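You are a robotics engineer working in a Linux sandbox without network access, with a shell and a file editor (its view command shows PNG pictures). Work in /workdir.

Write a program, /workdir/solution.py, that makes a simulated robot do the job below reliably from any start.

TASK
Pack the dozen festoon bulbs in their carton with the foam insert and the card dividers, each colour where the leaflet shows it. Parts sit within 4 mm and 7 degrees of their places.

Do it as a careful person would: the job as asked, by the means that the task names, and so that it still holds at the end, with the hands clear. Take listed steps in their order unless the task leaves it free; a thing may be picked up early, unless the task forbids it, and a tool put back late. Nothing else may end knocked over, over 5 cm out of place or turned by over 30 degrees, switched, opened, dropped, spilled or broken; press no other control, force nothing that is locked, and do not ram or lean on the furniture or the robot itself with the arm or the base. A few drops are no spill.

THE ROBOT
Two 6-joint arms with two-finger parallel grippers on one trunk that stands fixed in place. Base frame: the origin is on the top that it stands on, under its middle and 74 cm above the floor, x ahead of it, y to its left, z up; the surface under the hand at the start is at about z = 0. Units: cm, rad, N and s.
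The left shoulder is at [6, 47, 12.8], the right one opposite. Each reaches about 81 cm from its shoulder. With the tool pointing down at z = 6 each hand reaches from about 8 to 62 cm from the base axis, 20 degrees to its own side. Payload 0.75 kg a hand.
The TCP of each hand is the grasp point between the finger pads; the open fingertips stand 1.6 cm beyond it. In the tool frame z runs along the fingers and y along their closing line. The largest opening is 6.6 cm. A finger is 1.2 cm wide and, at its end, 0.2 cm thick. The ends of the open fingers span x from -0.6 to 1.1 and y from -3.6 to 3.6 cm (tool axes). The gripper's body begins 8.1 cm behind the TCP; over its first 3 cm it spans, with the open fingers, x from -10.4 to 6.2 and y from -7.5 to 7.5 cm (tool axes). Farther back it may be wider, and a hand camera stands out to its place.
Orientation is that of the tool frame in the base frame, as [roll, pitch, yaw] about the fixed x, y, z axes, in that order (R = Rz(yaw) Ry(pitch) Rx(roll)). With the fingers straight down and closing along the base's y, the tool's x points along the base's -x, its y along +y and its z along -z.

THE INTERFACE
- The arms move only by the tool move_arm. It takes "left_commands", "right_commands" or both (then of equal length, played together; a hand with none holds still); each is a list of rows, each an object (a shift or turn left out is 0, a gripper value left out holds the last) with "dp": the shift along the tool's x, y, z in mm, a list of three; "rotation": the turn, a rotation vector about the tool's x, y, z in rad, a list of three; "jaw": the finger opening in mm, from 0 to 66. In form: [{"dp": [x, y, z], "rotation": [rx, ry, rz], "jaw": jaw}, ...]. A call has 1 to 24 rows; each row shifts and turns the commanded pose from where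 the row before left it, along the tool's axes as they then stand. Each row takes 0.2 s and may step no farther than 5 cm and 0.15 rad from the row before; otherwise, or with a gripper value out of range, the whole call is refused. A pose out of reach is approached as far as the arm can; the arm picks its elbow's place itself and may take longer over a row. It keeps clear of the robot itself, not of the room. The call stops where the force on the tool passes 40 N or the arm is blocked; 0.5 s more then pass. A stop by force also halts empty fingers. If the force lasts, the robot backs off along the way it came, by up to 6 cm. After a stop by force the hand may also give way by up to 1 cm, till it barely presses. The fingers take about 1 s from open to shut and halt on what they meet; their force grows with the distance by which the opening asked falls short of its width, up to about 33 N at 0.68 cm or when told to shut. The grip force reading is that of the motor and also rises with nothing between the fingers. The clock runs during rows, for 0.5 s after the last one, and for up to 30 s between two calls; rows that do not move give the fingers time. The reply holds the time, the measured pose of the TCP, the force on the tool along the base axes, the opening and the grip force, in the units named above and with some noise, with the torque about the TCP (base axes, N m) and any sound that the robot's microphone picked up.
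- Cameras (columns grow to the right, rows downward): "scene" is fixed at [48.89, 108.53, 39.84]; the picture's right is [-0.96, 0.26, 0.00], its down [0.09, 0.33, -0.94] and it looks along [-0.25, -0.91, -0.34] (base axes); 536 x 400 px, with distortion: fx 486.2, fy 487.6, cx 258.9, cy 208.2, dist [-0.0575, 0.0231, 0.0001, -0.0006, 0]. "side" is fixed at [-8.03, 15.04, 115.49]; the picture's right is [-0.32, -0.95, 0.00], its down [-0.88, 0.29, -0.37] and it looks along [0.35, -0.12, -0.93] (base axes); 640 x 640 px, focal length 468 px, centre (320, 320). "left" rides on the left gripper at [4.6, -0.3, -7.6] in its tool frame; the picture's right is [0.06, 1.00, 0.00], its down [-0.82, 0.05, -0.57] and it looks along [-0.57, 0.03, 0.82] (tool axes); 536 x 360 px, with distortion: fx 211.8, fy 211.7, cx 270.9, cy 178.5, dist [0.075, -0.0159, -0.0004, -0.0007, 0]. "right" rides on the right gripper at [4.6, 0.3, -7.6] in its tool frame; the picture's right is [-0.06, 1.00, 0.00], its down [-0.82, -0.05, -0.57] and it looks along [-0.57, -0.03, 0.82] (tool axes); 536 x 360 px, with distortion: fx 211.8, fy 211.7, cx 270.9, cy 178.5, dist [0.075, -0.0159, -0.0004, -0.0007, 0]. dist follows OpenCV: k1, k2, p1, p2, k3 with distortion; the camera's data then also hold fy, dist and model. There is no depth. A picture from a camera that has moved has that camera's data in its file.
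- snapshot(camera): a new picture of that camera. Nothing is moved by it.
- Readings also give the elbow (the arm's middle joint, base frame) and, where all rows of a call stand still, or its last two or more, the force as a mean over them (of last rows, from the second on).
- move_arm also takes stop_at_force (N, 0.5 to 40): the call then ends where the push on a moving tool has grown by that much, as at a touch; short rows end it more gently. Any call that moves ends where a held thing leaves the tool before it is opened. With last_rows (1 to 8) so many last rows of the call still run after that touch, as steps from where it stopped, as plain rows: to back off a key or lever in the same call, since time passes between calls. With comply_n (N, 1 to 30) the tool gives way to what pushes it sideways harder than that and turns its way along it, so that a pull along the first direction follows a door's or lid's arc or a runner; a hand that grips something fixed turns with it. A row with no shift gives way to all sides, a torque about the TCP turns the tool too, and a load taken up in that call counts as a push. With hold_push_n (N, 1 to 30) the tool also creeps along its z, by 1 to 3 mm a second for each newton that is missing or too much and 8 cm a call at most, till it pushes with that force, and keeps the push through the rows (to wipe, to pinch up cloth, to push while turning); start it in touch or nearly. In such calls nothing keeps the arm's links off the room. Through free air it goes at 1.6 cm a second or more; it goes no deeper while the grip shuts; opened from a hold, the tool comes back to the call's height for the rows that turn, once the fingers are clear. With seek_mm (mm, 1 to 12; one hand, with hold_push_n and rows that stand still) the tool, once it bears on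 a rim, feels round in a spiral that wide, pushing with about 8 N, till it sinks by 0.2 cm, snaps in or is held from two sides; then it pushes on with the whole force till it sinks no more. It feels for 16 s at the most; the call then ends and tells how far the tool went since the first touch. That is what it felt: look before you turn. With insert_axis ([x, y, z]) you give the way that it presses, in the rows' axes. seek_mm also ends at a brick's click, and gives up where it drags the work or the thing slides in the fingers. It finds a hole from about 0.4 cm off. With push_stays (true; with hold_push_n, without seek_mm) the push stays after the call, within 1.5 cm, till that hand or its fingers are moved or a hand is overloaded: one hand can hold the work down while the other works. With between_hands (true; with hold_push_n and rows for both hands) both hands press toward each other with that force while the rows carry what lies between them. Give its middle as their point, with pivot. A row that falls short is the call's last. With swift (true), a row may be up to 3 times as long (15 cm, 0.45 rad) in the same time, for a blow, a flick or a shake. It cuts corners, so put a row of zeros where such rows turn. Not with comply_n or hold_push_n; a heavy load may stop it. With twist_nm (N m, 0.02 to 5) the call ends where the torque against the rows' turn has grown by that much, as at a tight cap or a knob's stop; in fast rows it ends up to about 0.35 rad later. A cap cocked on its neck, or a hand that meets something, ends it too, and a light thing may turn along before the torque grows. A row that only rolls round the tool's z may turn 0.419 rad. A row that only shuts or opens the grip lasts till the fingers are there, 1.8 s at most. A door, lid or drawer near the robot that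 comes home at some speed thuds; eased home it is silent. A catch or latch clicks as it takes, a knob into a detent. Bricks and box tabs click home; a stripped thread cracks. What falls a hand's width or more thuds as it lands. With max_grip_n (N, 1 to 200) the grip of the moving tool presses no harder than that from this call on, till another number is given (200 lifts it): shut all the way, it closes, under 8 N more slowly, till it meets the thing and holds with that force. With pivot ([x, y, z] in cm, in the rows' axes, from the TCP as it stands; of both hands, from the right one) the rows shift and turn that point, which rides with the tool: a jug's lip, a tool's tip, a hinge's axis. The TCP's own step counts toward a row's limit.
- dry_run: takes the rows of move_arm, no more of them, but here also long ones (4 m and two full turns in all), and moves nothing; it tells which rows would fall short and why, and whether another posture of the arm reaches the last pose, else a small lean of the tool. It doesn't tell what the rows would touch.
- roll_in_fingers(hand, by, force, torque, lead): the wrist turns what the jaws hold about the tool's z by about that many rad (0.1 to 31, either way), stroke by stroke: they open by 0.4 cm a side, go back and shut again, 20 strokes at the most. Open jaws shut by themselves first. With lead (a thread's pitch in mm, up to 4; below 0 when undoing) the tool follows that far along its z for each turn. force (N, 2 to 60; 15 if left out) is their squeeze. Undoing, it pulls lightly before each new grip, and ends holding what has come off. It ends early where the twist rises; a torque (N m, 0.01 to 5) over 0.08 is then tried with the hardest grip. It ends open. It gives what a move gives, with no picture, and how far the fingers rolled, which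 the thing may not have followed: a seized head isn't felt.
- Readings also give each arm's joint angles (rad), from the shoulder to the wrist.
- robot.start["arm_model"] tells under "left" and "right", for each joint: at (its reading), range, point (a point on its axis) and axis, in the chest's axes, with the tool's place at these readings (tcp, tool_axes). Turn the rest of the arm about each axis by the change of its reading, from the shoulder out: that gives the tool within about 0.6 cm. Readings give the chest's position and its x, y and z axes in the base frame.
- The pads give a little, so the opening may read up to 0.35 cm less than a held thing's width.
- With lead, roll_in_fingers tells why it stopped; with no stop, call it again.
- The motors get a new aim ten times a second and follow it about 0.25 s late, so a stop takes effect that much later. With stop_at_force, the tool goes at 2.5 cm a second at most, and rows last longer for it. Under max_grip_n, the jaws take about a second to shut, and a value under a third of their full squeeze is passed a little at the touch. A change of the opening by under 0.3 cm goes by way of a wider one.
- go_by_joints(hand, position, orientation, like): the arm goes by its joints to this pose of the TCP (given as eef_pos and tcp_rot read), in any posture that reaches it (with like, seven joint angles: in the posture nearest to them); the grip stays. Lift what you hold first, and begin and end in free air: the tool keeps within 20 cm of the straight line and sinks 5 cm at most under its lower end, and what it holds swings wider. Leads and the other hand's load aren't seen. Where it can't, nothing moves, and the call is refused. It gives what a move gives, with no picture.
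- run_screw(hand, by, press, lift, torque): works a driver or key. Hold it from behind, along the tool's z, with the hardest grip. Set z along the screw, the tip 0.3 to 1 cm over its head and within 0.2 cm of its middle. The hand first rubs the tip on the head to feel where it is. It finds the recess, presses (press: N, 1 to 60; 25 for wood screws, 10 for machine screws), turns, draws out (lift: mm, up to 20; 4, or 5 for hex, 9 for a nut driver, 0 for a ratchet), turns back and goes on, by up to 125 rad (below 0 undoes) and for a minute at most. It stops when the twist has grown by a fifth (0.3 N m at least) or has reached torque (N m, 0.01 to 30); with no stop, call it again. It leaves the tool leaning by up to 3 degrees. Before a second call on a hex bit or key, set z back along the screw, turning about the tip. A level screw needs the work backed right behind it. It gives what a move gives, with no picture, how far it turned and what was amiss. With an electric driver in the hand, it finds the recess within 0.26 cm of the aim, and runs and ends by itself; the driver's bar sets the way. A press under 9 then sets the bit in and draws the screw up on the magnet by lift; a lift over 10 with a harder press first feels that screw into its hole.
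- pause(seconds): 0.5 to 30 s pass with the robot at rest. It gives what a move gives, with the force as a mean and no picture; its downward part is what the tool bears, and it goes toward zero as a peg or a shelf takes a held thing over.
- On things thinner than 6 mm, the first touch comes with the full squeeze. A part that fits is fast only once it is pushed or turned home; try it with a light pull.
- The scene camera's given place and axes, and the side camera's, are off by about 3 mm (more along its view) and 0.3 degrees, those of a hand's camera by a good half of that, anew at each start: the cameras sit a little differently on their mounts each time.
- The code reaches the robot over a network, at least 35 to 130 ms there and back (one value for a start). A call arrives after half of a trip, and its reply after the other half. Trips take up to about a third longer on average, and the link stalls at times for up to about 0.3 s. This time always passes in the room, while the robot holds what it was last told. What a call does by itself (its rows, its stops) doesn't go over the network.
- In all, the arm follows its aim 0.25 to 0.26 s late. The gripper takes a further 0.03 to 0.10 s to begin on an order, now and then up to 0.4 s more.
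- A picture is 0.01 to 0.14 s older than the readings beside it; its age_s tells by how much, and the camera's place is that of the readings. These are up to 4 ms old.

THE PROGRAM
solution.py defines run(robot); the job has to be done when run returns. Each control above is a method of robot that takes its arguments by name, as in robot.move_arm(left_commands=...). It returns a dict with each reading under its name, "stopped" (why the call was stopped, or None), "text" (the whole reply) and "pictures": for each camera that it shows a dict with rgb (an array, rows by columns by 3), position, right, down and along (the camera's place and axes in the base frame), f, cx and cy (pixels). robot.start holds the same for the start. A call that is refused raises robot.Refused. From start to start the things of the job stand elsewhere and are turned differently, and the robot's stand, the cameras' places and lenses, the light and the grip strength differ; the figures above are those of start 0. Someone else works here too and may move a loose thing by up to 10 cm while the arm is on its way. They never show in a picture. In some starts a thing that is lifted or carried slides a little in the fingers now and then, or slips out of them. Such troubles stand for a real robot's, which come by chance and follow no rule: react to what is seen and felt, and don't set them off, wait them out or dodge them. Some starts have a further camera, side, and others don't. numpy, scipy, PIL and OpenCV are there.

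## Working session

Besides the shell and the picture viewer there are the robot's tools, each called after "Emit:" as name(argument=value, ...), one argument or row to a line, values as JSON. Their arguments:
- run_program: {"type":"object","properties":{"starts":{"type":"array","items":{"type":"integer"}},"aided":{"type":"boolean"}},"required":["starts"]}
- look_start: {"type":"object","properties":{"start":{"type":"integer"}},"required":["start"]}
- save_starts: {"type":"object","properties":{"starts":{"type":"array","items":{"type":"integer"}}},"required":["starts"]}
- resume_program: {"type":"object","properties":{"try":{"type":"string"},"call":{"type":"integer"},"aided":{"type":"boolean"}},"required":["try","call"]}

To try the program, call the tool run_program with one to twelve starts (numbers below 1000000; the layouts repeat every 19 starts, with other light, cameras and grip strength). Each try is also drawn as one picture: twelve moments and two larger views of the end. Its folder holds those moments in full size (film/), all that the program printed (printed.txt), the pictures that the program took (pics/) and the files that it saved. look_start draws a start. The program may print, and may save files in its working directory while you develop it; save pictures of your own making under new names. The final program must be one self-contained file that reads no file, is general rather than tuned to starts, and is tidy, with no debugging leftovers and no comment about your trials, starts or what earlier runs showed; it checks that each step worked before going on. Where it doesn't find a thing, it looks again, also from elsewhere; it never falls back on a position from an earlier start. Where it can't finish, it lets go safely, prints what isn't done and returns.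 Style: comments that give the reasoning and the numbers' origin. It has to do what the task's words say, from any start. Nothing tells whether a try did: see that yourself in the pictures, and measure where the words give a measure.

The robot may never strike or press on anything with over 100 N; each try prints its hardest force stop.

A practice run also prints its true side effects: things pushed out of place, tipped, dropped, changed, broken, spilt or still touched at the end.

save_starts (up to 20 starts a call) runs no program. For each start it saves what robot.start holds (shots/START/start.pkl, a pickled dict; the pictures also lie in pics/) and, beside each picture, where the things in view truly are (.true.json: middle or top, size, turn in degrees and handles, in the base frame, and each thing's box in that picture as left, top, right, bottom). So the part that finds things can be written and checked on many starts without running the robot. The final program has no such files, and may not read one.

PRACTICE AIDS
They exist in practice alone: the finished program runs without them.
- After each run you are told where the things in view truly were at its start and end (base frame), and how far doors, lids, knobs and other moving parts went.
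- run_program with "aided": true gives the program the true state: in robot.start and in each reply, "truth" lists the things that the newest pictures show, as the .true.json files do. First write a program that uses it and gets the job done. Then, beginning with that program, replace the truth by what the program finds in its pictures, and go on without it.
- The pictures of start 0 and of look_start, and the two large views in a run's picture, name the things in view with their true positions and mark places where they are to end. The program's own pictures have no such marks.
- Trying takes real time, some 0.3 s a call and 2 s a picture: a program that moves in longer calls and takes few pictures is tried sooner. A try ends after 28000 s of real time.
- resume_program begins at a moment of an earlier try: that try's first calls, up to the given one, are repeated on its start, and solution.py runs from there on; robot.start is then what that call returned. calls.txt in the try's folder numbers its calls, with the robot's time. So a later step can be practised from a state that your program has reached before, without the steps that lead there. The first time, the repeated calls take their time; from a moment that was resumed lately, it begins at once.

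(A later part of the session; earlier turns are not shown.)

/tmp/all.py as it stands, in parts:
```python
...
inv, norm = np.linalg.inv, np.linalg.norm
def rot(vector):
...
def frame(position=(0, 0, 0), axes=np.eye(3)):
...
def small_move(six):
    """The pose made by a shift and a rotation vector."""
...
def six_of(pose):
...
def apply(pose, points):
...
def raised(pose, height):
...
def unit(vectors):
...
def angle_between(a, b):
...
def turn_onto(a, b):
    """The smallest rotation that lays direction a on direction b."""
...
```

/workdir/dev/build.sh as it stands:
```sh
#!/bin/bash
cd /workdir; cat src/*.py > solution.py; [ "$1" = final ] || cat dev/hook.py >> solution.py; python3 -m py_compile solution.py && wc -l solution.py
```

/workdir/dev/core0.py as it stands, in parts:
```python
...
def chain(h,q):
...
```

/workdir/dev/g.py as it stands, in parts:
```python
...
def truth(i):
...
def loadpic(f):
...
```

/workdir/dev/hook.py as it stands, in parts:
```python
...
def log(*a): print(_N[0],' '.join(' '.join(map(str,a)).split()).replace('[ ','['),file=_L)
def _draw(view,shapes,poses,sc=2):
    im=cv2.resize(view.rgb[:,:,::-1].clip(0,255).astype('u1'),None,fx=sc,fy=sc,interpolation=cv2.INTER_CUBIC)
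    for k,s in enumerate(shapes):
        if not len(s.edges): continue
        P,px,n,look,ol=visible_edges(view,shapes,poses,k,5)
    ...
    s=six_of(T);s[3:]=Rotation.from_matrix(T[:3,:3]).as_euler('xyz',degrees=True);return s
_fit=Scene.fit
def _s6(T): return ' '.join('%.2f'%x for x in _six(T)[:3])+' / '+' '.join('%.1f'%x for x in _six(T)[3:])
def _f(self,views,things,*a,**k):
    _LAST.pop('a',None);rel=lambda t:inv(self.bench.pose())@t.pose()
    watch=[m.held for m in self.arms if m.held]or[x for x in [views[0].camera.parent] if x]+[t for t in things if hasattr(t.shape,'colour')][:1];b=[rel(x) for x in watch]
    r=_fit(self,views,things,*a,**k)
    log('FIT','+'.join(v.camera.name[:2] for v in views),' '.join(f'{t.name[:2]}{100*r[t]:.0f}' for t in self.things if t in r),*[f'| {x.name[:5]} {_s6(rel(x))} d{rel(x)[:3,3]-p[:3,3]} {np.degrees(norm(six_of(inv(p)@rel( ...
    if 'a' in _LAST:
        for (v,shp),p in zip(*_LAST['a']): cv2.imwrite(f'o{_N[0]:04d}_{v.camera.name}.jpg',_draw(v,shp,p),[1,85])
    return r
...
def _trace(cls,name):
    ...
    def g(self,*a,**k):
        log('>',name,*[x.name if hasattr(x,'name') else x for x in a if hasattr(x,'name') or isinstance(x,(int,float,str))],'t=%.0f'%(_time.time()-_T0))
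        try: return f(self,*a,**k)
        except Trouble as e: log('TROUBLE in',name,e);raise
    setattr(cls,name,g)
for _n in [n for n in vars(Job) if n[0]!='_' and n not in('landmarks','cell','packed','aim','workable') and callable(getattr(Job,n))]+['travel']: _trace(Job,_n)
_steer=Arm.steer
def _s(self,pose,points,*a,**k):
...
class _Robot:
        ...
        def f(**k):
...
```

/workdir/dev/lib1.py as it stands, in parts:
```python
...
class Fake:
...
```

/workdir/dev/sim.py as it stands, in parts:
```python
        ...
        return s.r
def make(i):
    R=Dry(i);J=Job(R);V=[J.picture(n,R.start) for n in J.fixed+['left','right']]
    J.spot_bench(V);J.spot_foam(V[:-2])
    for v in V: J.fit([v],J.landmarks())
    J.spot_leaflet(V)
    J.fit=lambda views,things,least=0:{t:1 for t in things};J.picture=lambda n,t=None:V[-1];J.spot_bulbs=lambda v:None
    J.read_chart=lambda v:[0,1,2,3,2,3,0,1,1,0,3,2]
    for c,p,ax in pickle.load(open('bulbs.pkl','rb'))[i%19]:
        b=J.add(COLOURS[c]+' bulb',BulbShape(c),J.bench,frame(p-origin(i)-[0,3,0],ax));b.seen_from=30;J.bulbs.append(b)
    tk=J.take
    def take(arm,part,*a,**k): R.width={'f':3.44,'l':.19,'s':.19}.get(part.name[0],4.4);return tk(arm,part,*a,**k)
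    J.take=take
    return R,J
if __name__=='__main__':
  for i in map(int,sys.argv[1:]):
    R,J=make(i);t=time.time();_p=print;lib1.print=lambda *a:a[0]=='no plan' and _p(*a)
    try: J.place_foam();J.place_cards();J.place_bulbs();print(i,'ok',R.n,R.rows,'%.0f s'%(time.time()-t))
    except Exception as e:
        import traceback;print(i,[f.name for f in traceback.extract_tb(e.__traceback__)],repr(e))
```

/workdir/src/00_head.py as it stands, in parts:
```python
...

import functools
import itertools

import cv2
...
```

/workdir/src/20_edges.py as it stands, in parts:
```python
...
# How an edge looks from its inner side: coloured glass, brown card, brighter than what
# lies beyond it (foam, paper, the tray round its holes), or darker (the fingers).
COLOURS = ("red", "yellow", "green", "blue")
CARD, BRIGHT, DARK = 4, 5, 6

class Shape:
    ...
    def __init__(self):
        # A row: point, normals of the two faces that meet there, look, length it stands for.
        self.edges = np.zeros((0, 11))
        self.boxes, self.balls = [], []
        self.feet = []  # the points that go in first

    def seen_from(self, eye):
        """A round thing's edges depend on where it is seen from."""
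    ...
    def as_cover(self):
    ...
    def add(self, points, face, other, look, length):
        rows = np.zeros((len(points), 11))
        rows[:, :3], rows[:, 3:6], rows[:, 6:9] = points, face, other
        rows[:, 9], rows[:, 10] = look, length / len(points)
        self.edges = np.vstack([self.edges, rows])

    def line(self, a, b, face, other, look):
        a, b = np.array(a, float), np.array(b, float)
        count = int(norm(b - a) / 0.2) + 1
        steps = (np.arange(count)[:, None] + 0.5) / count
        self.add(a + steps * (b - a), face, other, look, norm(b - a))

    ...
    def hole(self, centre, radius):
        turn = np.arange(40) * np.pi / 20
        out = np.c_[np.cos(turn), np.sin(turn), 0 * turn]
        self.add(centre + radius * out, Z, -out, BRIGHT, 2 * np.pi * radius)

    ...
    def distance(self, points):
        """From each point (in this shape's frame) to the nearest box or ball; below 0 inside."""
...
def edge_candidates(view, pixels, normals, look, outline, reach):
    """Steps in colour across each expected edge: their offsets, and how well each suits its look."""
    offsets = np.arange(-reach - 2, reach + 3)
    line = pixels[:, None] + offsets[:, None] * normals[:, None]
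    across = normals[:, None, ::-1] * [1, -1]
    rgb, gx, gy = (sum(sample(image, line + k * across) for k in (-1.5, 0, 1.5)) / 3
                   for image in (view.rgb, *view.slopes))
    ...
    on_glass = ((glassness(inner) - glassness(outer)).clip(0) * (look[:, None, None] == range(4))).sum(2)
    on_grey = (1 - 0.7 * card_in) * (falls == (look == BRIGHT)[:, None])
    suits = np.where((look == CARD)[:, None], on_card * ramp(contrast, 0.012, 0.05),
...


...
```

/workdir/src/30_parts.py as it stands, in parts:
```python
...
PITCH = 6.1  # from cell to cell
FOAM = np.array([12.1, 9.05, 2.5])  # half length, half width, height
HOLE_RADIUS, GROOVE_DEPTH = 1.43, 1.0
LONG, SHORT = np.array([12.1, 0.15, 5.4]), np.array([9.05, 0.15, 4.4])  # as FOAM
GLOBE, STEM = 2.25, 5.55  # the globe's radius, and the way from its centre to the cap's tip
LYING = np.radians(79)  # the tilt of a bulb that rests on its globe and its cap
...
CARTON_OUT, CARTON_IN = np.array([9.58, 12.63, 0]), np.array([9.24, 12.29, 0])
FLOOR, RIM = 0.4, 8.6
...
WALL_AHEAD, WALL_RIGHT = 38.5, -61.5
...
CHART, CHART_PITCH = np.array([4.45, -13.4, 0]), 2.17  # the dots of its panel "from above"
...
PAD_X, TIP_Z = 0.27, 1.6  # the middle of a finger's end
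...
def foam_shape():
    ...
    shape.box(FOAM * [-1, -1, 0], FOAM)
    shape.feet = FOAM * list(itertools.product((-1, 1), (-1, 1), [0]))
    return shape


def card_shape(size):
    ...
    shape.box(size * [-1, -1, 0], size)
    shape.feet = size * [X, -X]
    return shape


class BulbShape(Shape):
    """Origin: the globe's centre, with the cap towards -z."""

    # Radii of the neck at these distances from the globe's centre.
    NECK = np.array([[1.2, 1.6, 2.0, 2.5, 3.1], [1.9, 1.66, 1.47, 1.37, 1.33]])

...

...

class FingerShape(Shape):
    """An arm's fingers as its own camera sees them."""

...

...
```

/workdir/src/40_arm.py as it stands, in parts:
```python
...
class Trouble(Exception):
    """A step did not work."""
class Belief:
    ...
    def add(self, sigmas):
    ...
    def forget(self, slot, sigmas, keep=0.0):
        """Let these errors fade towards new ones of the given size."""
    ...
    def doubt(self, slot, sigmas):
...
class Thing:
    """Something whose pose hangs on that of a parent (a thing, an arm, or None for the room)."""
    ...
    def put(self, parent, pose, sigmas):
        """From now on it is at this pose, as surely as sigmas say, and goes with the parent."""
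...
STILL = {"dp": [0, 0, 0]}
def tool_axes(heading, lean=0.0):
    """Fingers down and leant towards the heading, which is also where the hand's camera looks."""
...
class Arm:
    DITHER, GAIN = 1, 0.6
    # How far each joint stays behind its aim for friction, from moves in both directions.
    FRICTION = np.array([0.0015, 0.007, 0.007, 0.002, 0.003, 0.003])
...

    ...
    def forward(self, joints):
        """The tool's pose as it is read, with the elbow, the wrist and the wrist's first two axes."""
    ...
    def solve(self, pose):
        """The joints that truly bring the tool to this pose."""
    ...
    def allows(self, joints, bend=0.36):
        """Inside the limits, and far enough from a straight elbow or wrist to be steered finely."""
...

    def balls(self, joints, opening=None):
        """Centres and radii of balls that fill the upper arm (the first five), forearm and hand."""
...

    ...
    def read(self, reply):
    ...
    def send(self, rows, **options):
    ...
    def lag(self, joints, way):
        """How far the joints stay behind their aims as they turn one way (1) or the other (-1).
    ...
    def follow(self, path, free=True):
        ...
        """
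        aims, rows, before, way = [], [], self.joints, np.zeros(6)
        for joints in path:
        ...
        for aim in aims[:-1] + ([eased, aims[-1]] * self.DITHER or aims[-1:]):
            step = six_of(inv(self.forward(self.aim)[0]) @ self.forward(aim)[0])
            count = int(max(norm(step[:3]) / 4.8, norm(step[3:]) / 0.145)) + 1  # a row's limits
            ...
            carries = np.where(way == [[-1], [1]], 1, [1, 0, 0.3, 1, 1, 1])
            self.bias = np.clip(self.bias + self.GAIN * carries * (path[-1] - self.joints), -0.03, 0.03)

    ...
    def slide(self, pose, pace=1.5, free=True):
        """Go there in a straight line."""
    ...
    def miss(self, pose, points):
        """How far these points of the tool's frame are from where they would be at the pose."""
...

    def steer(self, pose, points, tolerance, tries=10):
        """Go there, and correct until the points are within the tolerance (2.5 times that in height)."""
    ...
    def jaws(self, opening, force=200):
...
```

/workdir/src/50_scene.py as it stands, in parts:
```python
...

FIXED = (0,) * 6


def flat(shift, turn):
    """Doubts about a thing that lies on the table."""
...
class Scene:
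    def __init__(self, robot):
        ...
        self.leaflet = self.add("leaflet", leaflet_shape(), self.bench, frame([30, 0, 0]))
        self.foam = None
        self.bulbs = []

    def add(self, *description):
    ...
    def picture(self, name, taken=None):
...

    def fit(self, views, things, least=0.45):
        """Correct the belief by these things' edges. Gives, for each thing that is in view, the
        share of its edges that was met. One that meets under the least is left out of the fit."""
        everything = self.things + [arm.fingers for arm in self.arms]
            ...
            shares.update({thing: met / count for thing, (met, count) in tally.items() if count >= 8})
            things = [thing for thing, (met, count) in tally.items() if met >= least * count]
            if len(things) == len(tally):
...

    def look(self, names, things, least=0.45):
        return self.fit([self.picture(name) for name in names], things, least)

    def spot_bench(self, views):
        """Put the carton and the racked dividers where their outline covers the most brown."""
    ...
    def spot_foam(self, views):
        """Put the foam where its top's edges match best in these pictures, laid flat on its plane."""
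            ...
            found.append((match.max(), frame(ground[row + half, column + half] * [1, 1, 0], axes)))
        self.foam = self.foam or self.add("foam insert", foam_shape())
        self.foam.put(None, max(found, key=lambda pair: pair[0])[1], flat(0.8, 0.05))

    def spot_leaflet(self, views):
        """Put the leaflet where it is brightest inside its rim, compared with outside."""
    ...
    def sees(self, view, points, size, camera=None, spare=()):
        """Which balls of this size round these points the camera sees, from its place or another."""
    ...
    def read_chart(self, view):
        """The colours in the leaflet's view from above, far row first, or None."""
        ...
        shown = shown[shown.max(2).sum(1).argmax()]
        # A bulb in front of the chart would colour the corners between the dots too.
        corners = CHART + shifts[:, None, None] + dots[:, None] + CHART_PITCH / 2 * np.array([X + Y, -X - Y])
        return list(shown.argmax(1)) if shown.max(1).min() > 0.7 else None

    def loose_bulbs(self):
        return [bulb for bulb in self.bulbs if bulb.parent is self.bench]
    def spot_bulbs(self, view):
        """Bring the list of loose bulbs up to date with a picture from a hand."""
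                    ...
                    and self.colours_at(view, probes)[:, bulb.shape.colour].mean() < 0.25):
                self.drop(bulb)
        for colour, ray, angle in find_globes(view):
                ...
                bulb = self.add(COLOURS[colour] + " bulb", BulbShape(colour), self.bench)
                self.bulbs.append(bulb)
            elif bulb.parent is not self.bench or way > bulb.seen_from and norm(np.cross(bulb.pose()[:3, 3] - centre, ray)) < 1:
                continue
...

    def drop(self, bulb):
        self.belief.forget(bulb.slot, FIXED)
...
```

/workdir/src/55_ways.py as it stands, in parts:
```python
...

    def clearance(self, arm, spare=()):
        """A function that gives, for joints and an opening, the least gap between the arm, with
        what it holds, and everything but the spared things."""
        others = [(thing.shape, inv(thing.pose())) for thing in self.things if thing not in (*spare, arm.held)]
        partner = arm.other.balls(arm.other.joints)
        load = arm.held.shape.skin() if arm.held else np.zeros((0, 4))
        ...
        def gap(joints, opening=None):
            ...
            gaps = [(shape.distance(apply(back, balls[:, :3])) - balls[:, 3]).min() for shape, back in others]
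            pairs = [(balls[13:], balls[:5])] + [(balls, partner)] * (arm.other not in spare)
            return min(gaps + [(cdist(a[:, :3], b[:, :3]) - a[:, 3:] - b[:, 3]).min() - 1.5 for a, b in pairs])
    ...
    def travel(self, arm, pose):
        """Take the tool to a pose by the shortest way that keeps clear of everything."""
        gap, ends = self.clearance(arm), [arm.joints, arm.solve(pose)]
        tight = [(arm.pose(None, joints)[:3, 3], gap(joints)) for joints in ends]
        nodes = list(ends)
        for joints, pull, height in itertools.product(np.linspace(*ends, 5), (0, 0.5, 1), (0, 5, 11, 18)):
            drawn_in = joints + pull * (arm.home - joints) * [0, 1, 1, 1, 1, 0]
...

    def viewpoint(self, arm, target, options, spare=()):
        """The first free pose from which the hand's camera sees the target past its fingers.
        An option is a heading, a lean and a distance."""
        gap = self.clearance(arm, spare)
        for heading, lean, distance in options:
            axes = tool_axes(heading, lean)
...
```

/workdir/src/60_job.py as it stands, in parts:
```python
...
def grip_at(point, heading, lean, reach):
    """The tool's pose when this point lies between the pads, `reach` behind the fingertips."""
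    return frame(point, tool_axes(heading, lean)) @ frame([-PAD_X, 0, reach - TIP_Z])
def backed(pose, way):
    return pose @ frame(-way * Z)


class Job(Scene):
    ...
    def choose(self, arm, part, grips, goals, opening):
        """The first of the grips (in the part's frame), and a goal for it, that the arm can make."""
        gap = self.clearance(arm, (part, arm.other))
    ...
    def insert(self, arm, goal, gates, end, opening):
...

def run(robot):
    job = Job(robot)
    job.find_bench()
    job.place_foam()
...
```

```bash
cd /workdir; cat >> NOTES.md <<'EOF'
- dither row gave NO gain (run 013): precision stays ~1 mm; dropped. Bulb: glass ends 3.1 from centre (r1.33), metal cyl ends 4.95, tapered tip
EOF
python3 - <<'EOF'
s=open('src/40_arm.py').read()
old=s[s.index("        aims, rows, before, way = [], [], self.joints"):s.index("            step = six_of(inv(self.forward(self.aim)[0])")]
new='''        rows, before, way = [], self.joints, np.zeros(6)
        for joints in path:
            turning = abs(joints - before) > 0.4 * self.SCATTER
            way = np.where(turning, np.sign(joints - before), way)
            before = np.where(turning, joints, before)
            aim = joints + self.lag(joints, way)
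'''
s=s.replace(old,new).replace("    DITHER, GAIN = 1, 0.6\n","").replace("self.GAIN *","0.45 *")
s=s.replace('''    def balls(self, joints''','''    def leant(self, pose):
        """The pose, leant about the TCP towards the shoulder as far as it takes to be in reach."""
        axis = unit(np.cross(pose[:3, 3] - self.shoulder, Z))
        poses = (frame(pose[:3, 3], rot(axis * lean) @ pose[:3, :3]) for lean in np.arange(0, 0.8, 0.03))
        return next((pose for pose in poses if self.allows(self.solve(pose), 0.3)), pose)

    def balls(self, joints''')
s=s.replace("tolerance, tries=10","tolerance, tries=6")
open('src/40_arm.py','w').write(s)

s=open('src/20_edges.py').read()
s=s.replace('''# lies beyond it (foam, paper, the tray round its holes), or darker (the fingers).''','''# lies beyond it (foam, paper, the tray round its holes), darker (the fingers), or either (metal).''')
s=s.replace("CARD, BRIGHT, DARK = 4, 5, 6","CARD, BRIGHT, DARK, METAL = 4, 5, 6, 7")
s=s.replace("on_grey = (1 - 0.7 * card_in) * (falls == (look == BRIGHT)[:, None])","on_grey = (1 - 0.7 * card_in) * np.where((look == METAL)[:, None], 0.6, falls == (look == BRIGHT)[:, None])")
s=s.replace("        self.feet = []  # the points that go in first\n","        self.feet = []  # the points that go in first\n        self.thickness = 0  # between the pads\n")
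open('src/20_edges.py','w').write(s)

s=open('src/30_parts.py').read()
old=s[s.index("    # Radii of the neck at these"):s.index("class FingerShape")]
new='''    # Distances from the globe's centre, and the radii there.
    NECK = np.array([[1.2, 1.6, 2.0, 2.5, 3.1, 4.9], [1.9, 1.66, 1.47, 1.37, 1.33, 1.3]])
    GLASS_ENDS = 3.1

    def __init__(self, colour):
        super().__init__()
        self.colour, self.feet, self.thickness = colour, [-STEM * Z], 2 * GLOBE
        self.balls = [(0 * Z, GLOBE - 0.03), (-2.6 * Z, 1.26), (-4.3 * Z, 1.26)]

    def seen_from(self, eye):
        shape = self.as_cover()
        turn = np.arange(120) * np.pi / 60
        ring, share = np.c_[np.cos(turn), np.sin(turn), 0 * turn], min(GLOBE / norm(eye), 0.9)
        normals = ring @ turn_onto(Z, eye).T * np.sqrt(1 - share ** 2) + unit(eye) * share
        rays = unit(GLOBE * normals - eye)
        # Where the neck lies behind the globe's rim there is no edge to see.
        clear = np.min([norm(np.cross(-way * Z - eye, rays), axis=1) - radius
                        for way, radius in self.NECK.T[2:5]], axis=0) > 0.15
        shape.add(GLOBE * normals[clear], -rays[clear], normals[clear], self.colour, 0.12)
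        shape.add(1.33 * ring - self.GLASS_ENDS * Z, ring, -Z, self.colour, 0.07)
        way = np.arange(1.5, 4.8, 0.12)
        radius = np.interp(way, *self.NECK)
        slope = -np.gradient(radius, way)
        cosine = (radius + slope * (eye[2] + way)) / max(norm(eye[:2]), 1e-6)
        way, radius, slope, cosine = np.array([way, radius, slope, cosine])[:, abs(cosine) < 0.9]
        for side in (-1, 1):
            turn = np.arctan2(eye[1], eye[0]) + side * np.arccos(cosine)
            out = np.c_[np.cos(turn), np.sin(turn)]
            points = np.c_[out * radius[:, None], -way]
            look = np.where(way < self.GLASS_ENDS, self.colour, METAL)
            shape.add(points, unit(eye - points), unit(np.c_[out, -slope]), look, 0.12)
        return shape


'''
s=s.replace(old,new)
s=s.replace("(-1, 1), [0]))\n","(-1, 1), [0]))\n    shape.thickness = PITCH - 2 * HOLE_RADIUS  # it is held by two neighbouring holes\n")
s=s.replace("    shape.feet = size * [X, -X]\n","    shape.feet, shape.thickness = size * [X, -X], 2 * size[1]\n")
open('src/30_parts.py','w').write(s)
s=open('src/20_edges.py').read()
s=s.replace("look, length / len(points)","look, length").replace("face, other, look, norm(b - a))","face, other, look, norm(b - a) / count)").replace("BRIGHT, 2 * np.pi * radius)","BRIGHT, np.pi / 20 * radius)")
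open('src/20_edges.py','w').write(s)

s=open('src/50_scene.py').read()
old=s[s.index("    def look(self, names"):s.index("    def spot_bench")]
new='''    def best_of(self, trials):
        """Run each trial from the same belief, and keep the outcome of the one that scores best.
        A later one has to be clearly better; none is run after a score of 0.8."""
        before, best = (self.belief.mean, self.belief.cov), (-1,)
        for trial in trials:
            self.belief.mean, self.belief.cov = (array.copy() for array in before)
            score = trial()
            if score > best[0] + 0.07:
                best = score, self.belief.mean, self.belief.cov
            if score > 0.8:
                break
        score, self.belief.mean, self.belief.cov = best
        return score

    def landmarks(self, *more):
        return [thing for thing in dict.fromkeys([self.carton, self.tray, self.foam, *self.cards, *more])
                if thing in self.things]

    def refit(self, views, part, doubts, about=np.eye(4)):
        """Fit a part that may have moved by any of the doubts, in the axes `about` of its own frame.
        Gives the share of its edges that was met."""
        moves = np.array([six_of(about @ small_move(step) @ inv(about)) for step in 1e-4 * np.eye(6)]).T / 1e-4

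        def trial(sigmas):
            self.belief.cov[part.slot, part.slot] += (moves * sigmas) @ (moves * sigmas).T
            return self.fit(views, self.landmarks(part)).get(part, 0)

        return self.best_of(functools.partial(trial, sigmas) for sigmas in doubts)

'''
s=s.replace(old,new)
s=s.replace("def fit(self, views, things, least=0.45):","def fit(self, views, things):").replace("One that meets under the least is left out of the fit.","One that does not count as FOUND is left out of the fit.").replace("met >= least * count","met >= FOUND * count")
s=s.replace("FIXED = (0,) * 6\n","FIXED = (0,) * 6\nFOUND = 0.42  # a model in the right place meets half of its edges or more, one in a wrong place a third\n")
s=s.replace('''        # A bulb in front of the chart would colour the corners between the dots too.
        corners = CHART + shifts[:, None, None] + dots[:, None] + CHART_PITCH / 2 * np.array([X + Y, -X - Y])
        return list(shown.argmax(1))''','''        return shown.argmax(1).tolist()''')
open('src/50_scene.py','w').write(s)

s=open('src/55_ways.py').read()
s=s.replace("def clearance(self, arm, spare=()):","def clearance(self, arm, spare=(), stops=(), floor=-np.inf):")
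s=s.replace('''what it holds, and everything but the spared things."""''','''what it holds, and everything but the spared things. The other arm counts where it is and
        at its coming stops."""''')
s=s.replace("partner = arm.other.balls(arm.other.joints)","partner = np.vstack([arm.other.balls(joints) for joints in (arm.other.joints, *stops)])")
s=s.replace("            pairs = [(balls[13:]","            gaps.append((balls[:, 2] - balls[:, 3]).min() - floor)\n            pairs = [(balls[13:]")
s=s.replace('''keeps clear of everything."""
        gap, ends = self.clearance(arm),''','''keeps clear of everything, and above
        the bulbs' height, since someone may have moved one."""
        gap, ends = self.clearance(arm, floor=STEM + GLOBE),''')
s=s.replace("(0, 0.5, 1), (0, 5, 11, 18)","(0, 0.4, 1), (0, 5, 11, 18)")
s=s.replace("def viewpoint(self, arm, target, options, spare=()):","def viewpoints(self, arm, target, options, stops=()):").replace("The first free pose from which","The free poses from which").replace("gap = self.clearance(arm, spare)\n        for heading","gap = self.clearance(arm, stops=stops, floor=STEM + GLOBE)\n        for heading").replace("                return pose\n        return None\n","                yield pose\n")
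open('src/55_ways.py','w').write(s)
EOF
git init -q . 2>/dev/null; mv src/60_job.py dev/old_job.py
cat > src/60_hands.py <<'EOF'


# ---------------------------------------------------------------------------
# Taking a part, lowering it into its place and letting go
# ---------------------------------------------------------------------------

OPEN = 6.6
CARRY = RIM + 2  # the height of a carried part's lowest point


def grip_at(point, axes, reach):
    """The tool's pose when this point lies between the pads, `reach` behind the fingertips."""
    return frame(point, axes) @ frame([-PAD_X, 0, reach - TIP_Z])


def backed(pose, way):
    return pose @ frame(-way * Z)


def fingertips(opening):
    return np.array([[PAD_X, side * opening / 2, TIP_Z] for side in (-1, 1)])


class Hands(Scene):
    def __init__(self, robot):
        super().__init__(robot)
        self.site = Thing(self.belief, "site")  # where the held part is to end

    def workable(self, arm, gap, poses, opening):
        """The least gap at these poses; below 0 also if one is out of reach."""
        least = np.inf
        for joints in map(arm.solve, poses):
            least = min(least, gap(joints, opening) if arm.allows(joints) else -9)
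            if least < -0.5:
                break
        return least

    def watch(self, worker, heading, poses):
        """Put the idle hand where its camera looks into the carton, clear of the other hand's poses.
        A hand's own camera sees a card only edge on, and a bulb nearly from above."""
        arm, stops = worker.other, [worker.solve(pose) for pose in poses]
        headings = np.sign(worker.shoulder[1]) * (heading + np.array([0, 0.2, -0.2, 0.4, 0.7]))
        options = [(heading, lean, way) for way in (34, 39, 46) for heading in headings for lean in (0.85, 0.7)]
        pose = next(self.viewpoints(arm, apply(self.bench.pose(), 7 * Z), options, stops), arm.pose(None, arm.home))
        if norm(arm.miss(pose, [0 * Z, 9 * X])) > 2:
            self.travel(arm, pose)

    def take(self, arm, part, grip, opening, depth, doubts):
        """Grip a part, whose near side lies `depth` behind the fingertips, and lift it.
        It is looked at again at each stop, as someone may move it."""
        self.travel(arm, arm.leant(backed(part.pose() @ grip, 10)))
        for way in (depth + 0.8, 0, 0):
            view = self.picture(arm.name)
            if way and part in self.bulbs:
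                self.spot_bulbs(view)
            if part not in self.things or self.refit([view], part, [doubts]) < (0.7 if part is self.foam else FOUND):
                self.forget(part)
                raise Trouble(f"the {part.name} is not where it was")
            if way and self.workable(arm, self.clearance(arm, [part]), [part.pose() @ grip], opening) < -0.3:
                raise Trouble(f"there is no room to grip the {part.name}")
            arm.steer(arm.leant(backed(part.pose() @ grip, way)), fingertips(opening), 0.2 if way else 0.11)
            if way:
                arm.jaws(opening)
        # Glass and foam are held firmly enough by well under the full 33 N.
        arm.jaws(0, 14 if part in self.bulbs else 20)
        part.put(arm, part.pose(), FIXED)
        arm.held = part
        self.check_hold(arm)
        self.refit([self.picture(arm.name)], part, [[0.07, 0.1, 0.07, 0.02, 0.005, 0.015]], inv(part.pose()) @ arm.pose())
        self.rise(arm)
        self.check_hold(arm)

    def check_hold(self, arm):
        # The pads give: a card reads 0.2, the foam 3.4 and a globe 4.3.
        part = arm.held
        if not 0.8 * part.shape.thickness - 0.16 < arm.opening < part.shape.thickness + 0.6:
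            arm.held = None
            self.forget(part)
            raise Trouble(f"the {part.name} is not between the fingers")

    def rise(self, arm):
        """Straight up, slowly at first, until the held part or the fingers are above the carton."""
        lowest = apply(arm.held.pose(), arm.held.shape.feet) if arm.held else apply(arm.pose(), fingertips(arm.opening)) - 3 * Z
        start, way = arm.pose(), CARRY + 0.3 - lowest[:, 2].min()
        for height, pace in ((min(way - 1, 4), 1), (way, 1.8)):
            if height > 0.5:
                arm.slide(arm.leant(raised(start, height)), pace, free=height == way)

    def track(self, arm, alone=False):
        """Look at the held part, which may have slid or turned between the pads."""
        self.check_hold(arm)
        part, views = arm.held, [self.picture(hand.name) for hand in ([arm] if alone else [arm, arm.other])]
        doubts = [[0.02, 0.01, 0.02, 0.003, 0.004, 0.003], [0.4, 0.02, 0.6, 0.02, 0.1, 0.02]]
        return self.refit(views, part, doubts, inv(part.pose()) @ arm.pose() @ frame([PAD_X, 0, 0.6]))

    def aim(self, arm, height, twist):
        """The tool's pose that holds the part at this height above its site, moved by the twist."""
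        return raised(self.site.pose() @ small_move(twist), height) @ inv(arm.held.pose()) @ arm.pose()

    def hold(self, arm, height, tolerance, twist=FIXED):
        feet = apply(inv(arm.pose()) @ arm.held.pose(), arm.held.shape.feet)
        arm.steer(self.aim(arm, height, twist), feet, tolerance)

    def sink(self, arm, pose):
        """Go down in short steps, and stop where the hand stays 0.5 cm behind: it then presses
        with about 12 N. Tells whether it got there."""
        start = arm.pose()
        change = six_of(inv(start) @ pose)
        count = int(norm(change[:3]) / 0.65) + 1
        for share in np.arange(1, count + 1) / count:
            step = start @ small_move(share * change)
            arm.slide(step, free=False)
            if arm.pose()[2, 3] - step[2, 3] > 0.5:
                arm.slide(raised(arm.pose(), -0.1), free=False)
                return False
        return True

    def proud(self, part):
        """By how much the part's highest foot is above its site."""
        return apply(inv(self.site.pose()) @ part.pose(), part.shape.feet)[:, 2].max() - part.shape.feet[0][2]

    def let_go(self, arm, opening):
        part, arm.held = arm.held, None
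        part.put(self.bench, self.site.pose(), FIXED)
        arm.jaws(opening)
        self.rise(arm)
        arm.jaws(OPEN)

    def check_seat(self, part, doubts, play):
        """Look whether the part is on its site; from then on it counts as part of the carton."""
        part.put(self.bench, self.site.pose(), FIXED)
        if self.refit([self.picture(arm.name) for arm in self.arms], part, doubts) < FOUND:
            self.forget(part)
            raise Trouble(f"the {part.name} is not to be seen in its place")
        off = inv(self.site.pose()) @ part.pose()
        if self.proud(part) > 0.35 or norm(off[:2, 3]) > play or norm(six_of(off)[3:]) > 0.1:
            raise Trouble(f"the {part.name} is not home")
        part.parent = self.carton

    def recover(self):
        """After a step that failed, bring both hands into free air with what they still hold."""
        for arm in self.arms:
            if arm.held:
                arm.send([STILL] * 5)  # empty fingers need a second to shut
                with contextlib.suppress(Trouble):
                    self.check_hold(arm)
            if not arm.held and arm.opening < OPEN - 0.5:
                arm.jaws(arm.opening + 0.5)
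            self.rise(arm)
            if not arm.held and arm.opening < OPEN - 0.2:
                arm.jaws(OPEN)

    def persist(self, step, *details, tries=6):
        """Repeat a step until it tells that its part is in place."""
        for _ in range(tries):
            try:
                self.recover()
                if step(*details):
                    return
            except Trouble as trouble:
                print(f"Trying again: {trouble}.")
        raise Trouble(f"no success in {tries} tries")
EOF
cat > src/70_job.py <<'EOF'


# ---------------------------------------------------------------------------
# The job, in the leaflet's order
# ---------------------------------------------------------------------------

FOAM_TOP = FLOOR + FOAM[2]
DIVIDER_TOP = FOAM_TOP + SHORT[2]


class Job(Hands):
    def find_bench(self):
        """Find the carton with its rack, tray and leaflet, and calibrate both arms on them."""
        views = [self.picture(name, self.robot.start) for name in self.fixed + ["left", "right"]]
        self.spot_bench(views)
        fresh = self.belief.mean.copy(), self.belief.cov.copy()

        def trial(order):
            for view in order:
                self.fit([view], self.landmarks())
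            shares = self.fit(order, self.landmarks())
            return np.mean([shares.get(thing, 0) for thing in self.landmarks() + [self.carton] * 4]) - 0.1

        for heading, way in ((0.9, 38), (0.6, 42), (1.3, 42)):
            for arm in self.arms:
                side = np.sign(arm.shoulder[1])
                options = itertools.product([-side * heading], (0.55, 0.7, 0.85), (way, way + 6))
                for pose in itertools.islice(self.viewpoints(arm, apply(self.bench.pose(), 9 * side * Y), options), 1):
                    self.travel(arm, pose)
            views = [self.picture(name) for name in self.fixed + ["left", "right"]]
            self.spot_bench(views)
            if self.best_of(functools.partial(trial, views[k:] + views[:k]) for k in (-1, -2, 0)) > 0.5:
                self.spot_leaflet(views)
                return
            self.belief.mean, self.belief.cov = (array.copy() for array in fresh)
        raise Trouble("the carton was not found")

    def find_chart(self):
        """Read the colours off the leaflet until two views agree, since a bulb may stand before it."""
        arm, readings = self.right, []
        options = [(heading, lean, way) for way in (27, 33) for lean in (0.3, 0.1, 0.5) for heading in (0.7, 0.2, 1.1)]
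        for pose in self.viewpoints(arm, apply(self.leaflet.pose(), CHART), options):
            self.travel(arm, pose)
            view = self.picture(arm.name)
            self.fit([view], self.landmarks())
            self.spot_bulbs(view)
            chart = self.read_chart(view)
            if chart in readings:
                return chart
            if chart:
                readings.append(chart)
            else:
                self.spot_leaflet([view] + [self.picture(name) for name in self.fixed + ["left"]])
        raise Trouble("the leaflet could not be read")

    def choose(self, arm, part, grips, goals, opening):
        """The first of the grips (in the part's frame), and a goal for it, that the arm can make."""
        gap = self.clearance(arm, (part, arm.other))
        for room, grip, goal in itertools.product((0.5, 0.05), grips, goals):
            poses = [raised(pose, height) @ grip for pose in (part.pose(), goal) for height in (0, CARRY - pose[2, 3])]
            if self.workable(arm, gap, poses, opening) > room:
                return grip, goal, poses
        return None

    # The foam

    def find_foam(self):
        arm, bench = self.left, self.bench.pose()
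        views = [self.picture(name) for name in self.fixed]
        for search in (None, [5, 48, 0], [-5, 60, 0], [20, 40, 0]):
            self.spot_foam(views)
            target = self.foam.pose()[:3, 3] if search is None else apply(bench, search)
            options = itertools.product((0, -0.6, 0.6), (0.1, 0.3, -0.2, 0.5), [30 if search is None else 38])
            for pose in itertools.islice(self.viewpoints(arm, target, options), 1):
                self.travel(arm, pose)
            view = self.picture(arm.name)
            for evidence in (views, [view]):
                self.spot_foam(evidence)
                if self.fit([view], self.landmarks()).get(self.foam, 0) > 0.75:
                    return
            views = [self.picture(name) for name in self.fixed]
        self.forget(self.foam)
        raise Trouble("the foam insert was not found")

    def pack_foam(self):
        arm, foam = self.left, self.foam
        if not arm.held:
            if foam not in self.things:
                self.find_foam()
            grips = [grip_at([a * PITCH, b * PITCH, FOAM[2]], tool_axes(heading), 1.1)
                     for b in (0, -1, 1) for a in (0, -1, 1) for heading in (-np.pi / 2, np.pi / 2)]
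            goals = [self.bench.pose() @ frame(FLOOR * Z, rot(Z * turn)) for turn in (-np.pi / 2, np.pi / 2)]
            plan = self.choose(arm, foam, grips, goals, 4.8)
            if not plan:
                raise Trouble("the foam insert is out of reach")
            self.site.put(self.carton, plan[1], FIXED)
            self.watch(arm, 1.3, plan[2])
            self.take(arm, foam, plan[0], 5.5, 1.1, flat(0.1, 0.01))
        # It has only 0.19 cm of play to each wall. So it goes in tilted: one corner enters well
        # inside, then moves out to its two walls, which leaves nearly twice the play for the rest.
        a, b, _ = np.sign(apply(inv(self.site.pose()), arm.shoulder))
        corner, tilt, rim = np.array([a, b, 0, 0, 0, 0]), np.array([0, 0, 0, -0.07 * b, 0.052 * a, 0]), RIM - FLOOR
        self.travel(arm, self.aim(arm, rim + 2.2, tilt - 0.3 * corner))
        self.track(arm)
        self.hold(arm, rim + 0.65, 0.2, tilt - 0.3 * corner)
        self.track(arm)
        self.hold(arm, rim + 0.55, 0.12, tilt + 0.08 * corner)
        through = self.sink(arm, self.aim(arm, rim - 0.7, tilt + 0.1 * corner)) and self.sink(arm, self.aim(arm, rim - 2, FIXED))
        self.track(arm)
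        if not through or self.proud(foam) > rim - 0.8:
            raise Trouble("the foam insert caught on the carton's rim")
        self.sink(arm, self.aim(arm, 0, FIXED))
        self.let_go(arm, 4.8)
        self.check_seat(foam, [flat(0.12, 0.008), [0.15, 0.15, 0.8, 0.06, 0.06, 0.01]], 0.4)
        return True

    # The dividers

    def slot(self, index):
        """Where a divider belongs: two long ones in the foam's grooves, three short ones across them."""
        middle = self.bench.pose() @ frame((inv(self.bench.pose()) @ self.foam.pose())[:3, 3] * X)
        if index < 2:
            return middle @ frame([(0.5 - index) * PITCH, 0, FOAM_TOP - GROOVE_DEPTH], rot(-Z * np.pi / 2))
        return middle @ frame([0, (index - 3) * PITCH, FOAM_TOP])

    def take_card(self, index):
        """The left hand cannot always reach the farthest slot. It then leaves the card in the
        nearest one, and the right hand takes it on from there."""
        card, long = self.cards[index], index < 2
        if card not in self.things:
            raise Trouble(f"the {card.name} was lost")
        # The fingers go between the slots, where there is room for them in the carton.
        tops = [[-a * PITCH, 0, LONG[2]] for a in (0.5, 1.5)] if long else [SHORT * Z]
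        grips = [grip_at(top, tool_axes(0, lean), 2.0) for top in tops for lean in (0.3, 0.45, 0.55)]
        in_carton = norm((inv(self.bench.pose()) @ card.pose())[:2, 3]) < CARTON_IN[1]
        for arm, slot in [(self.left, index), (self.right, index)] + [(self.left, 4)] * (not long and not in_carton):
            plan = self.choose(arm, card, grips, [self.slot(slot)], 1.6)
            if plan:
                self.site.put(self.carton, plan[1], FIXED)
                self.watch(arm, 0.8 if long else 1.3, plan[2])
                self.take(arm, card, plan[0], 1.6, 2.0, [0.05, 0.02, 0, 0.01, 0, 0])
                return arm
        raise Trouble(f"the {card.name} is out of reach")

    def pack_card(self, index):
        card = self.cards[index]
        arm = card.parent if card.parent in self.arms else self.take_card(index)
        seat = (inv(self.bench.pose()) @ self.site.pose())[2, 3]
        mouth = (FOAM_TOP if index < 2 else DIVIDER_TOP) - seat
        # Askew by 0.25 rad, its ends pass the rim with 0.45 cm or more to spare, instead of 0.19.
        askew = max(([0, 0, 0, 0, 0, turn] for turn in (-0.25, 0.25)), key=lambda twist: arm.solve(self.aim(arm, 0, twist))[2])
        self.travel(arm, self.aim(arm, CARRY - seat, askew))
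        self.track(arm)
        self.hold(arm, RIM + 0.6 - seat, 0.2, askew)
        if not self.sink(arm, self.aim(arm, max(mouth + 0.65, RIM - 2 - seat), askew)):
            raise Trouble(f"the {card.name} caught on the carton's rim")
        self.hold(arm, mouth + 0.65, 0.2)
        self.track(arm)
        self.hold(arm, mouth + 0.35, 0.1)
        self.sink(arm, self.aim(arm, 0, FIXED))
        self.track(arm)
        if self.proud(card) > 0.6 * mouth:
            raise Trouble(f"the {card.name} did not enter its slot")
        self.let_go(arm, 1.6)
        for part in [self.foam] + self.cards[:index]:  # they may have been pushed about within their play
            self.belief.doubt(part.slot, [0.04, 0.04, 0, 0, 0, 0.002])
        self.check_seat(card, [[0.12, 0.08, 0.02, 0.02, 0.001, 0.006], [0.2, 0.2, 0.8, 0.05, 0.06, 0.01]], 0.45)
        return norm(self.site.pose()[:3, 3] - self.slot(index)[:3, 3]) < 1

    # The bulbs

    def survey(self, wanted):
        """Look round with the right hand until loose bulbs of all these colours are known."""
        arm, bench = self.right, self.bench.pose()

        def missing():
            return Counter(wanted) - Counter(bulb.shape.colour for bulb in self.loose_bulbs())

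        def covered(camera):
            return self.sees(view, unseen, 2, camera) & (norm(unseen - camera[:3, 3], axis=1) < 37)

        if not missing():
            return
        self.travel(self.left, self.left.pose(None, self.left.home))
        unseen = apply(bench, np.mgrid[-36:WALL_AHEAD:3, WALL_RIGHT + 3:28:3, 4:5].reshape(3, -1).T)
        unseen = np.r_[unseen, unseen]  # each place gets two chances
        gap = self.clearance(arm)
        poses = [bench @ frame([x, y, 22], tool_axes(heading, lean)) for x, y, heading, lean in itertools.product(
            range(-24, 25, 8), range(-44, 9, 13), (-0.8, 0, 1.57), (0, 0.35))]
        poses = [pose for pose in poses if self.workable(arm, gap, [pose], OPEN) > 3]
        for _ in range(16):
            view = self.picture(arm.name)
            self.fit([view], self.landmarks())
            self.spot_bulbs(view)
            if not missing():
                return
            seen = np.flatnonzero(covered(view.camera.pose()))
            unseen = np.delete(unseen, seen[np.unique(unseen[seen], axis=0, return_index=True)[1]], axis=0)
            self.travel(arm, poses.pop(np.argmax([covered(pose @ arm.mount).sum() for pose in poses])))

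    def strain(self, arm, pose):
        """A small penalty for a twisted wrist, in cm of room."""
        return abs(arm.solve(pose)) @ [0, 0, 0, 0.15, 0, 0.05]

    def bulb_grips(self, arm, bulb, tilts, opening):
        """Grips round the globe, for all headings and these leans and rolls, each with its merit."""
        gap, place = self.clearance(arm, (bulb, arm.other)), bulb.pose()
        for heading, (lean, roll) in itertools.product(np.arange(24) * np.pi / 12, tilts):
            pose = grip_at(place[:3, 3], tool_axes(heading, lean) @ rot(X * roll), 1.0)
            cap = -place[:3, 2] @ pose[:3, :3]
            if abs(cap[1]) < 0.33 and cap[2] > 0.1:  # the pads stay off the neck
                stops = (arm.leant(stop) for stop in (backed(pose, 3), raised(pose, 4)))
                room = self.workable(arm, gap, itertools.chain([pose], stops), opening)
                # Leant by 0.35 rad to the bulb, the hand's camera sees the cap past the globe.
                if room > 0.15:
                    yield min(room, 1.2) - self.strain(arm, pose) - abs(cap[0] - 0.35) - 2 * abs(cap[1]), bulb, inv(place) @ pose

    def turned_for_cell(self, arm, bulb, grip, cell):
        """The bulb's pose in its cell, or None. The fingers fit beside it only along a diagonal,
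        and only until the cap is 1 cm deep in its hole."""
        gap, options = self.clearance(arm, (bulb, self.foam, arm.other)), []
        for diagonal in np.arange(1, 8, 2) * np.pi / 4:
            goal = self.foam.pose() @ frame(cell, rot(Z * (diagonal - np.arctan2(grip[1, 1], grip[0, 1]))))
            room = self.workable(arm, gap, [raised(goal, height) @ grip for height in (1.5, CARRY - FLOOR)], 4.9)
            if room > 0:
                options.append((min(room, 0.3) - self.strain(arm, goal @ grip), goal))
        return max(options, key=lambda option: option[0])[1] if options else None

    def turned_for_table(self, arm, bulb, grip):
        """A pose in which the bulb can be stood on a free place that the right hand reaches well, or None."""
        gap, bench = self.clearance(arm, (bulb, arm.other)), self.bench.pose()
        spots = apply(bench, np.mgrid[-24:WALL_AHEAD - 8:3, WALL_RIGHT + 10:10:3, 1:2].reshape(3, -1).T)
        free = np.min([thing.shape.distance(apply(inv(thing.pose()), spots))
                       for thing in self.things if thing not in (self.bench, bulb)], axis=0)
        merit = np.minimum(free, 9) - 0.2 * abs(norm((spots - self.right.shoulder)[:, :2], axis=1) - 38)
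        for spot in spots[free > 4.5][np.argsort(-merit[free > 4.5])][:60:2]:
            goals = [frame(spot + (STEM - 1) * Z, bench[:3, :3] @ rot(Z * turn)) for turn in np.arange(12) * np.pi / 6]
            for goal in sorted(goals, key=lambda goal: self.strain(arm, goal @ grip)):
                if self.workable(arm, gap, [raised(goal, height) @ grip for height in (2, CARRY)], OPEN) > 1.9 \
                        and arm.allows(arm.solve(goal @ grip)):
                    return goal
        return None

    def take_bulb(self, colour, cell):
        """Take the handiest bulb of this colour. One that lies, or that cannot be gripped as its
        cell needs it, is bound for a free place on the table first."""
        bulbs = [bulb for bulb in self.loose_bulbs() if bulb.shape.colour == colour]
        standing = [bulb for bulb in bulbs if bulb.pose()[2, 2] > 0.97]
        plain = [(lean, 0) for lean in (0.2, 0.35, 0.5, 0.65)]
        any_way = list(itertools.product(np.arange(-0.9, 0.91, 0.15), (0, -0.15, 0.15, -0.3, 0.3)))
        for arm, choice, tilts in ((self.right, standing, plain), (self.right, bulbs, any_way), (self.left, bulbs, any_way)):
            options = [option for bulb in choice for option in self.bulb_grips(arm, bulb, tilts, 5.5)]
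            for _, bulb, grip in sorted(options, key=lambda option: -option[0])[:None if tilts is plain else 8]:
                goal = self.turned_for_cell(arm, bulb, grip, cell) if tilts is plain else self.turned_for_table(arm, bulb, grip)
                if goal is not None:
                    self.site.put(self.foam if tilts is plain else self.bench, goal, FIXED)
                    self.watch(arm, 1.0, [raised(pose, height) @ grip for pose in (bulb.pose(), goal) for height in (0, 10)])
                    self.take(arm, bulb, grip, 5.5, 3.2, [0.3] * 3 + [0 if bulb in standing else 0.08] * 2 + [0])
                    return arm
        raise Trouble(f"no {COLOURS[colour]} bulb is within reach")

    def stand_bulb(self, arm):
        bulb = arm.held
        goal = self.turned_for_table(arm, bulb, inv(bulb.pose()) @ arm.pose())
        if goal is None:
            raise Trouble(f"there is no place to put down the {bulb.name}")
        self.site.put(self.bench, goal, FIXED)
        self.travel(arm, self.aim(arm, CARRY, FIXED))
        self.hold(arm, 1.2, 0.3)
        self.track(arm)
        self.hold(arm, 0.6, 0.2)
        self.sink(arm, self.aim(arm, -0.1, FIXED))
        self.let_go(arm, OPEN)

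    def pack_bulb(self, colours, cell):
        """Put a bulb of the first of the colours that are still wanted into this cell."""
        arm = next((arm for arm in self.arms if arm.held), None)
        if not arm:
            self.survey(colours)
            arm = self.take_bulb(colours[0], cell)
        bulb = arm.held
        goal = self.turned_for_cell(arm, bulb, inv(bulb.pose()) @ arm.pose(), cell)
        if goal is None or self.site.parent is self.bench:
            self.stand_bulb(arm)
            return False
        self.site.put(self.foam, goal, FIXED)
        self.travel(arm, self.aim(arm, CARRY - FLOOR, FIXED))
        self.track(arm)
        self.hold(arm, FOAM[2] + 0.7, 0.25)
        self.track(arm, alone=True)
        self.hold(arm, FOAM[2] + 0.3, 0.08)
        self.sink(arm, self.aim(arm, 1.5, FIXED))
        self.track(arm, alone=True)
        if self.proud(bulb) > 2.0 or angle_between(bulb.pose()[:3, 2], self.site.pose()[:3, 2]) > 0.15:
            raise Trouble(f"the {bulb.name} did not enter its hole")
        self.let_go(arm, 4.9)  # it slides down the rest of the hole
        self.check_seat(bulb, [[0.2, 0.2, 0.1, 0, 0, 0], [0.5, 0.5, 1.5, 0, 0, 0]], 0.7)
        bulb.put(self.carton, bulb.pose(), FIXED)
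        return True

    def steps(self, chart):
        """What there is to do, each with the method that does it and its details."""
        yield "the foam insert", self.pack_foam
        for index, card in enumerate(self.cards):
            yield f"a {card.name}", self.pack_card, index
        for index, (row, column) in enumerate(itertools.product((1, 0, -1), (1.5, 0.5, -0.5, -1.5))):
            side = np.sign((inv(self.bench.pose()) @ self.foam.pose())[1, 0])  # the foam may lie either way round
            yield f"a {COLOURS[chart[index]]} bulb", self.pack_bulb, chart[index:], [side * column * PITCH, -side * row * PITCH, STEM]


def run(robot):
    job = Job(robot)
    job.find_bench()
    for what, *step in job.steps(job.find_chart()):
        try:
            job.persist(*step)
        except Trouble as trouble:
            print(f"Not packed: {what}: {trouble}.")
            if "bulb" not in what or job.right.held:
                break
    job.recover()
    for arm in job.arms:
        job.travel(arm, arm.pose(None, arm.home))
EOF
python3 - <<'EOF'
s=open('src/00_head.py').read()
s=s.replace("import functools\nimport itertools\n","import contextlib\nimport functools\nimport itertools\nfrom collections import Counter\n")
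open('src/00_head.py','w').write(s)
s=open('src/50_scene.py').read()
s=s.replace("        self.foam = None\n",'        self.foam = Thing(self.belief, "foam insert", foam_shape())\n')
s=s.replace('''        self.foam = self.foam or self.add("foam insert", foam_shape())
''','''        if self.foam not in self.things:
            self.things.append(self.foam)
''')
s=s.replace("self.drop(bulb)","self.forget(bulb)")
s=s[:s.index("    def drop(self, bulb)")]+'''    def forget(self, part):
        """It is no longer known where the part is."""
        part.put(None, np.eye(4), FIXED)
        self.things = [thing for thing in self.things if thing is not part]
'''
s=s.replace("        self.bulbs = []\n","").replace("                self.bulbs.append(bulb)\n","")
s=s.replace("    def loose_bulbs(self):","    @property\n    def bulbs(self):\n        return [thing for thing in self.things if isinstance(thing.shape, BulbShape)]\n\n    def loose_bulbs(self):")
open('src/50_scene.py','w').write(s)

s=open('dev/hook.py').read()
s=s.replace("for _n in [n for n in vars(Job) if n[0]!='_' and n not in('landmarks','cell','packed','aim','workable')","for _n in [n for n in [*vars(Job),*vars(Hands)] if n[0]!='_' and n not in('strain','slot','proud','aim','workable','check_hold','bulb_grips','turned_for_cell','steps','persist','track')")
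s=s.replace("""        try: return f(self,*a,**k)
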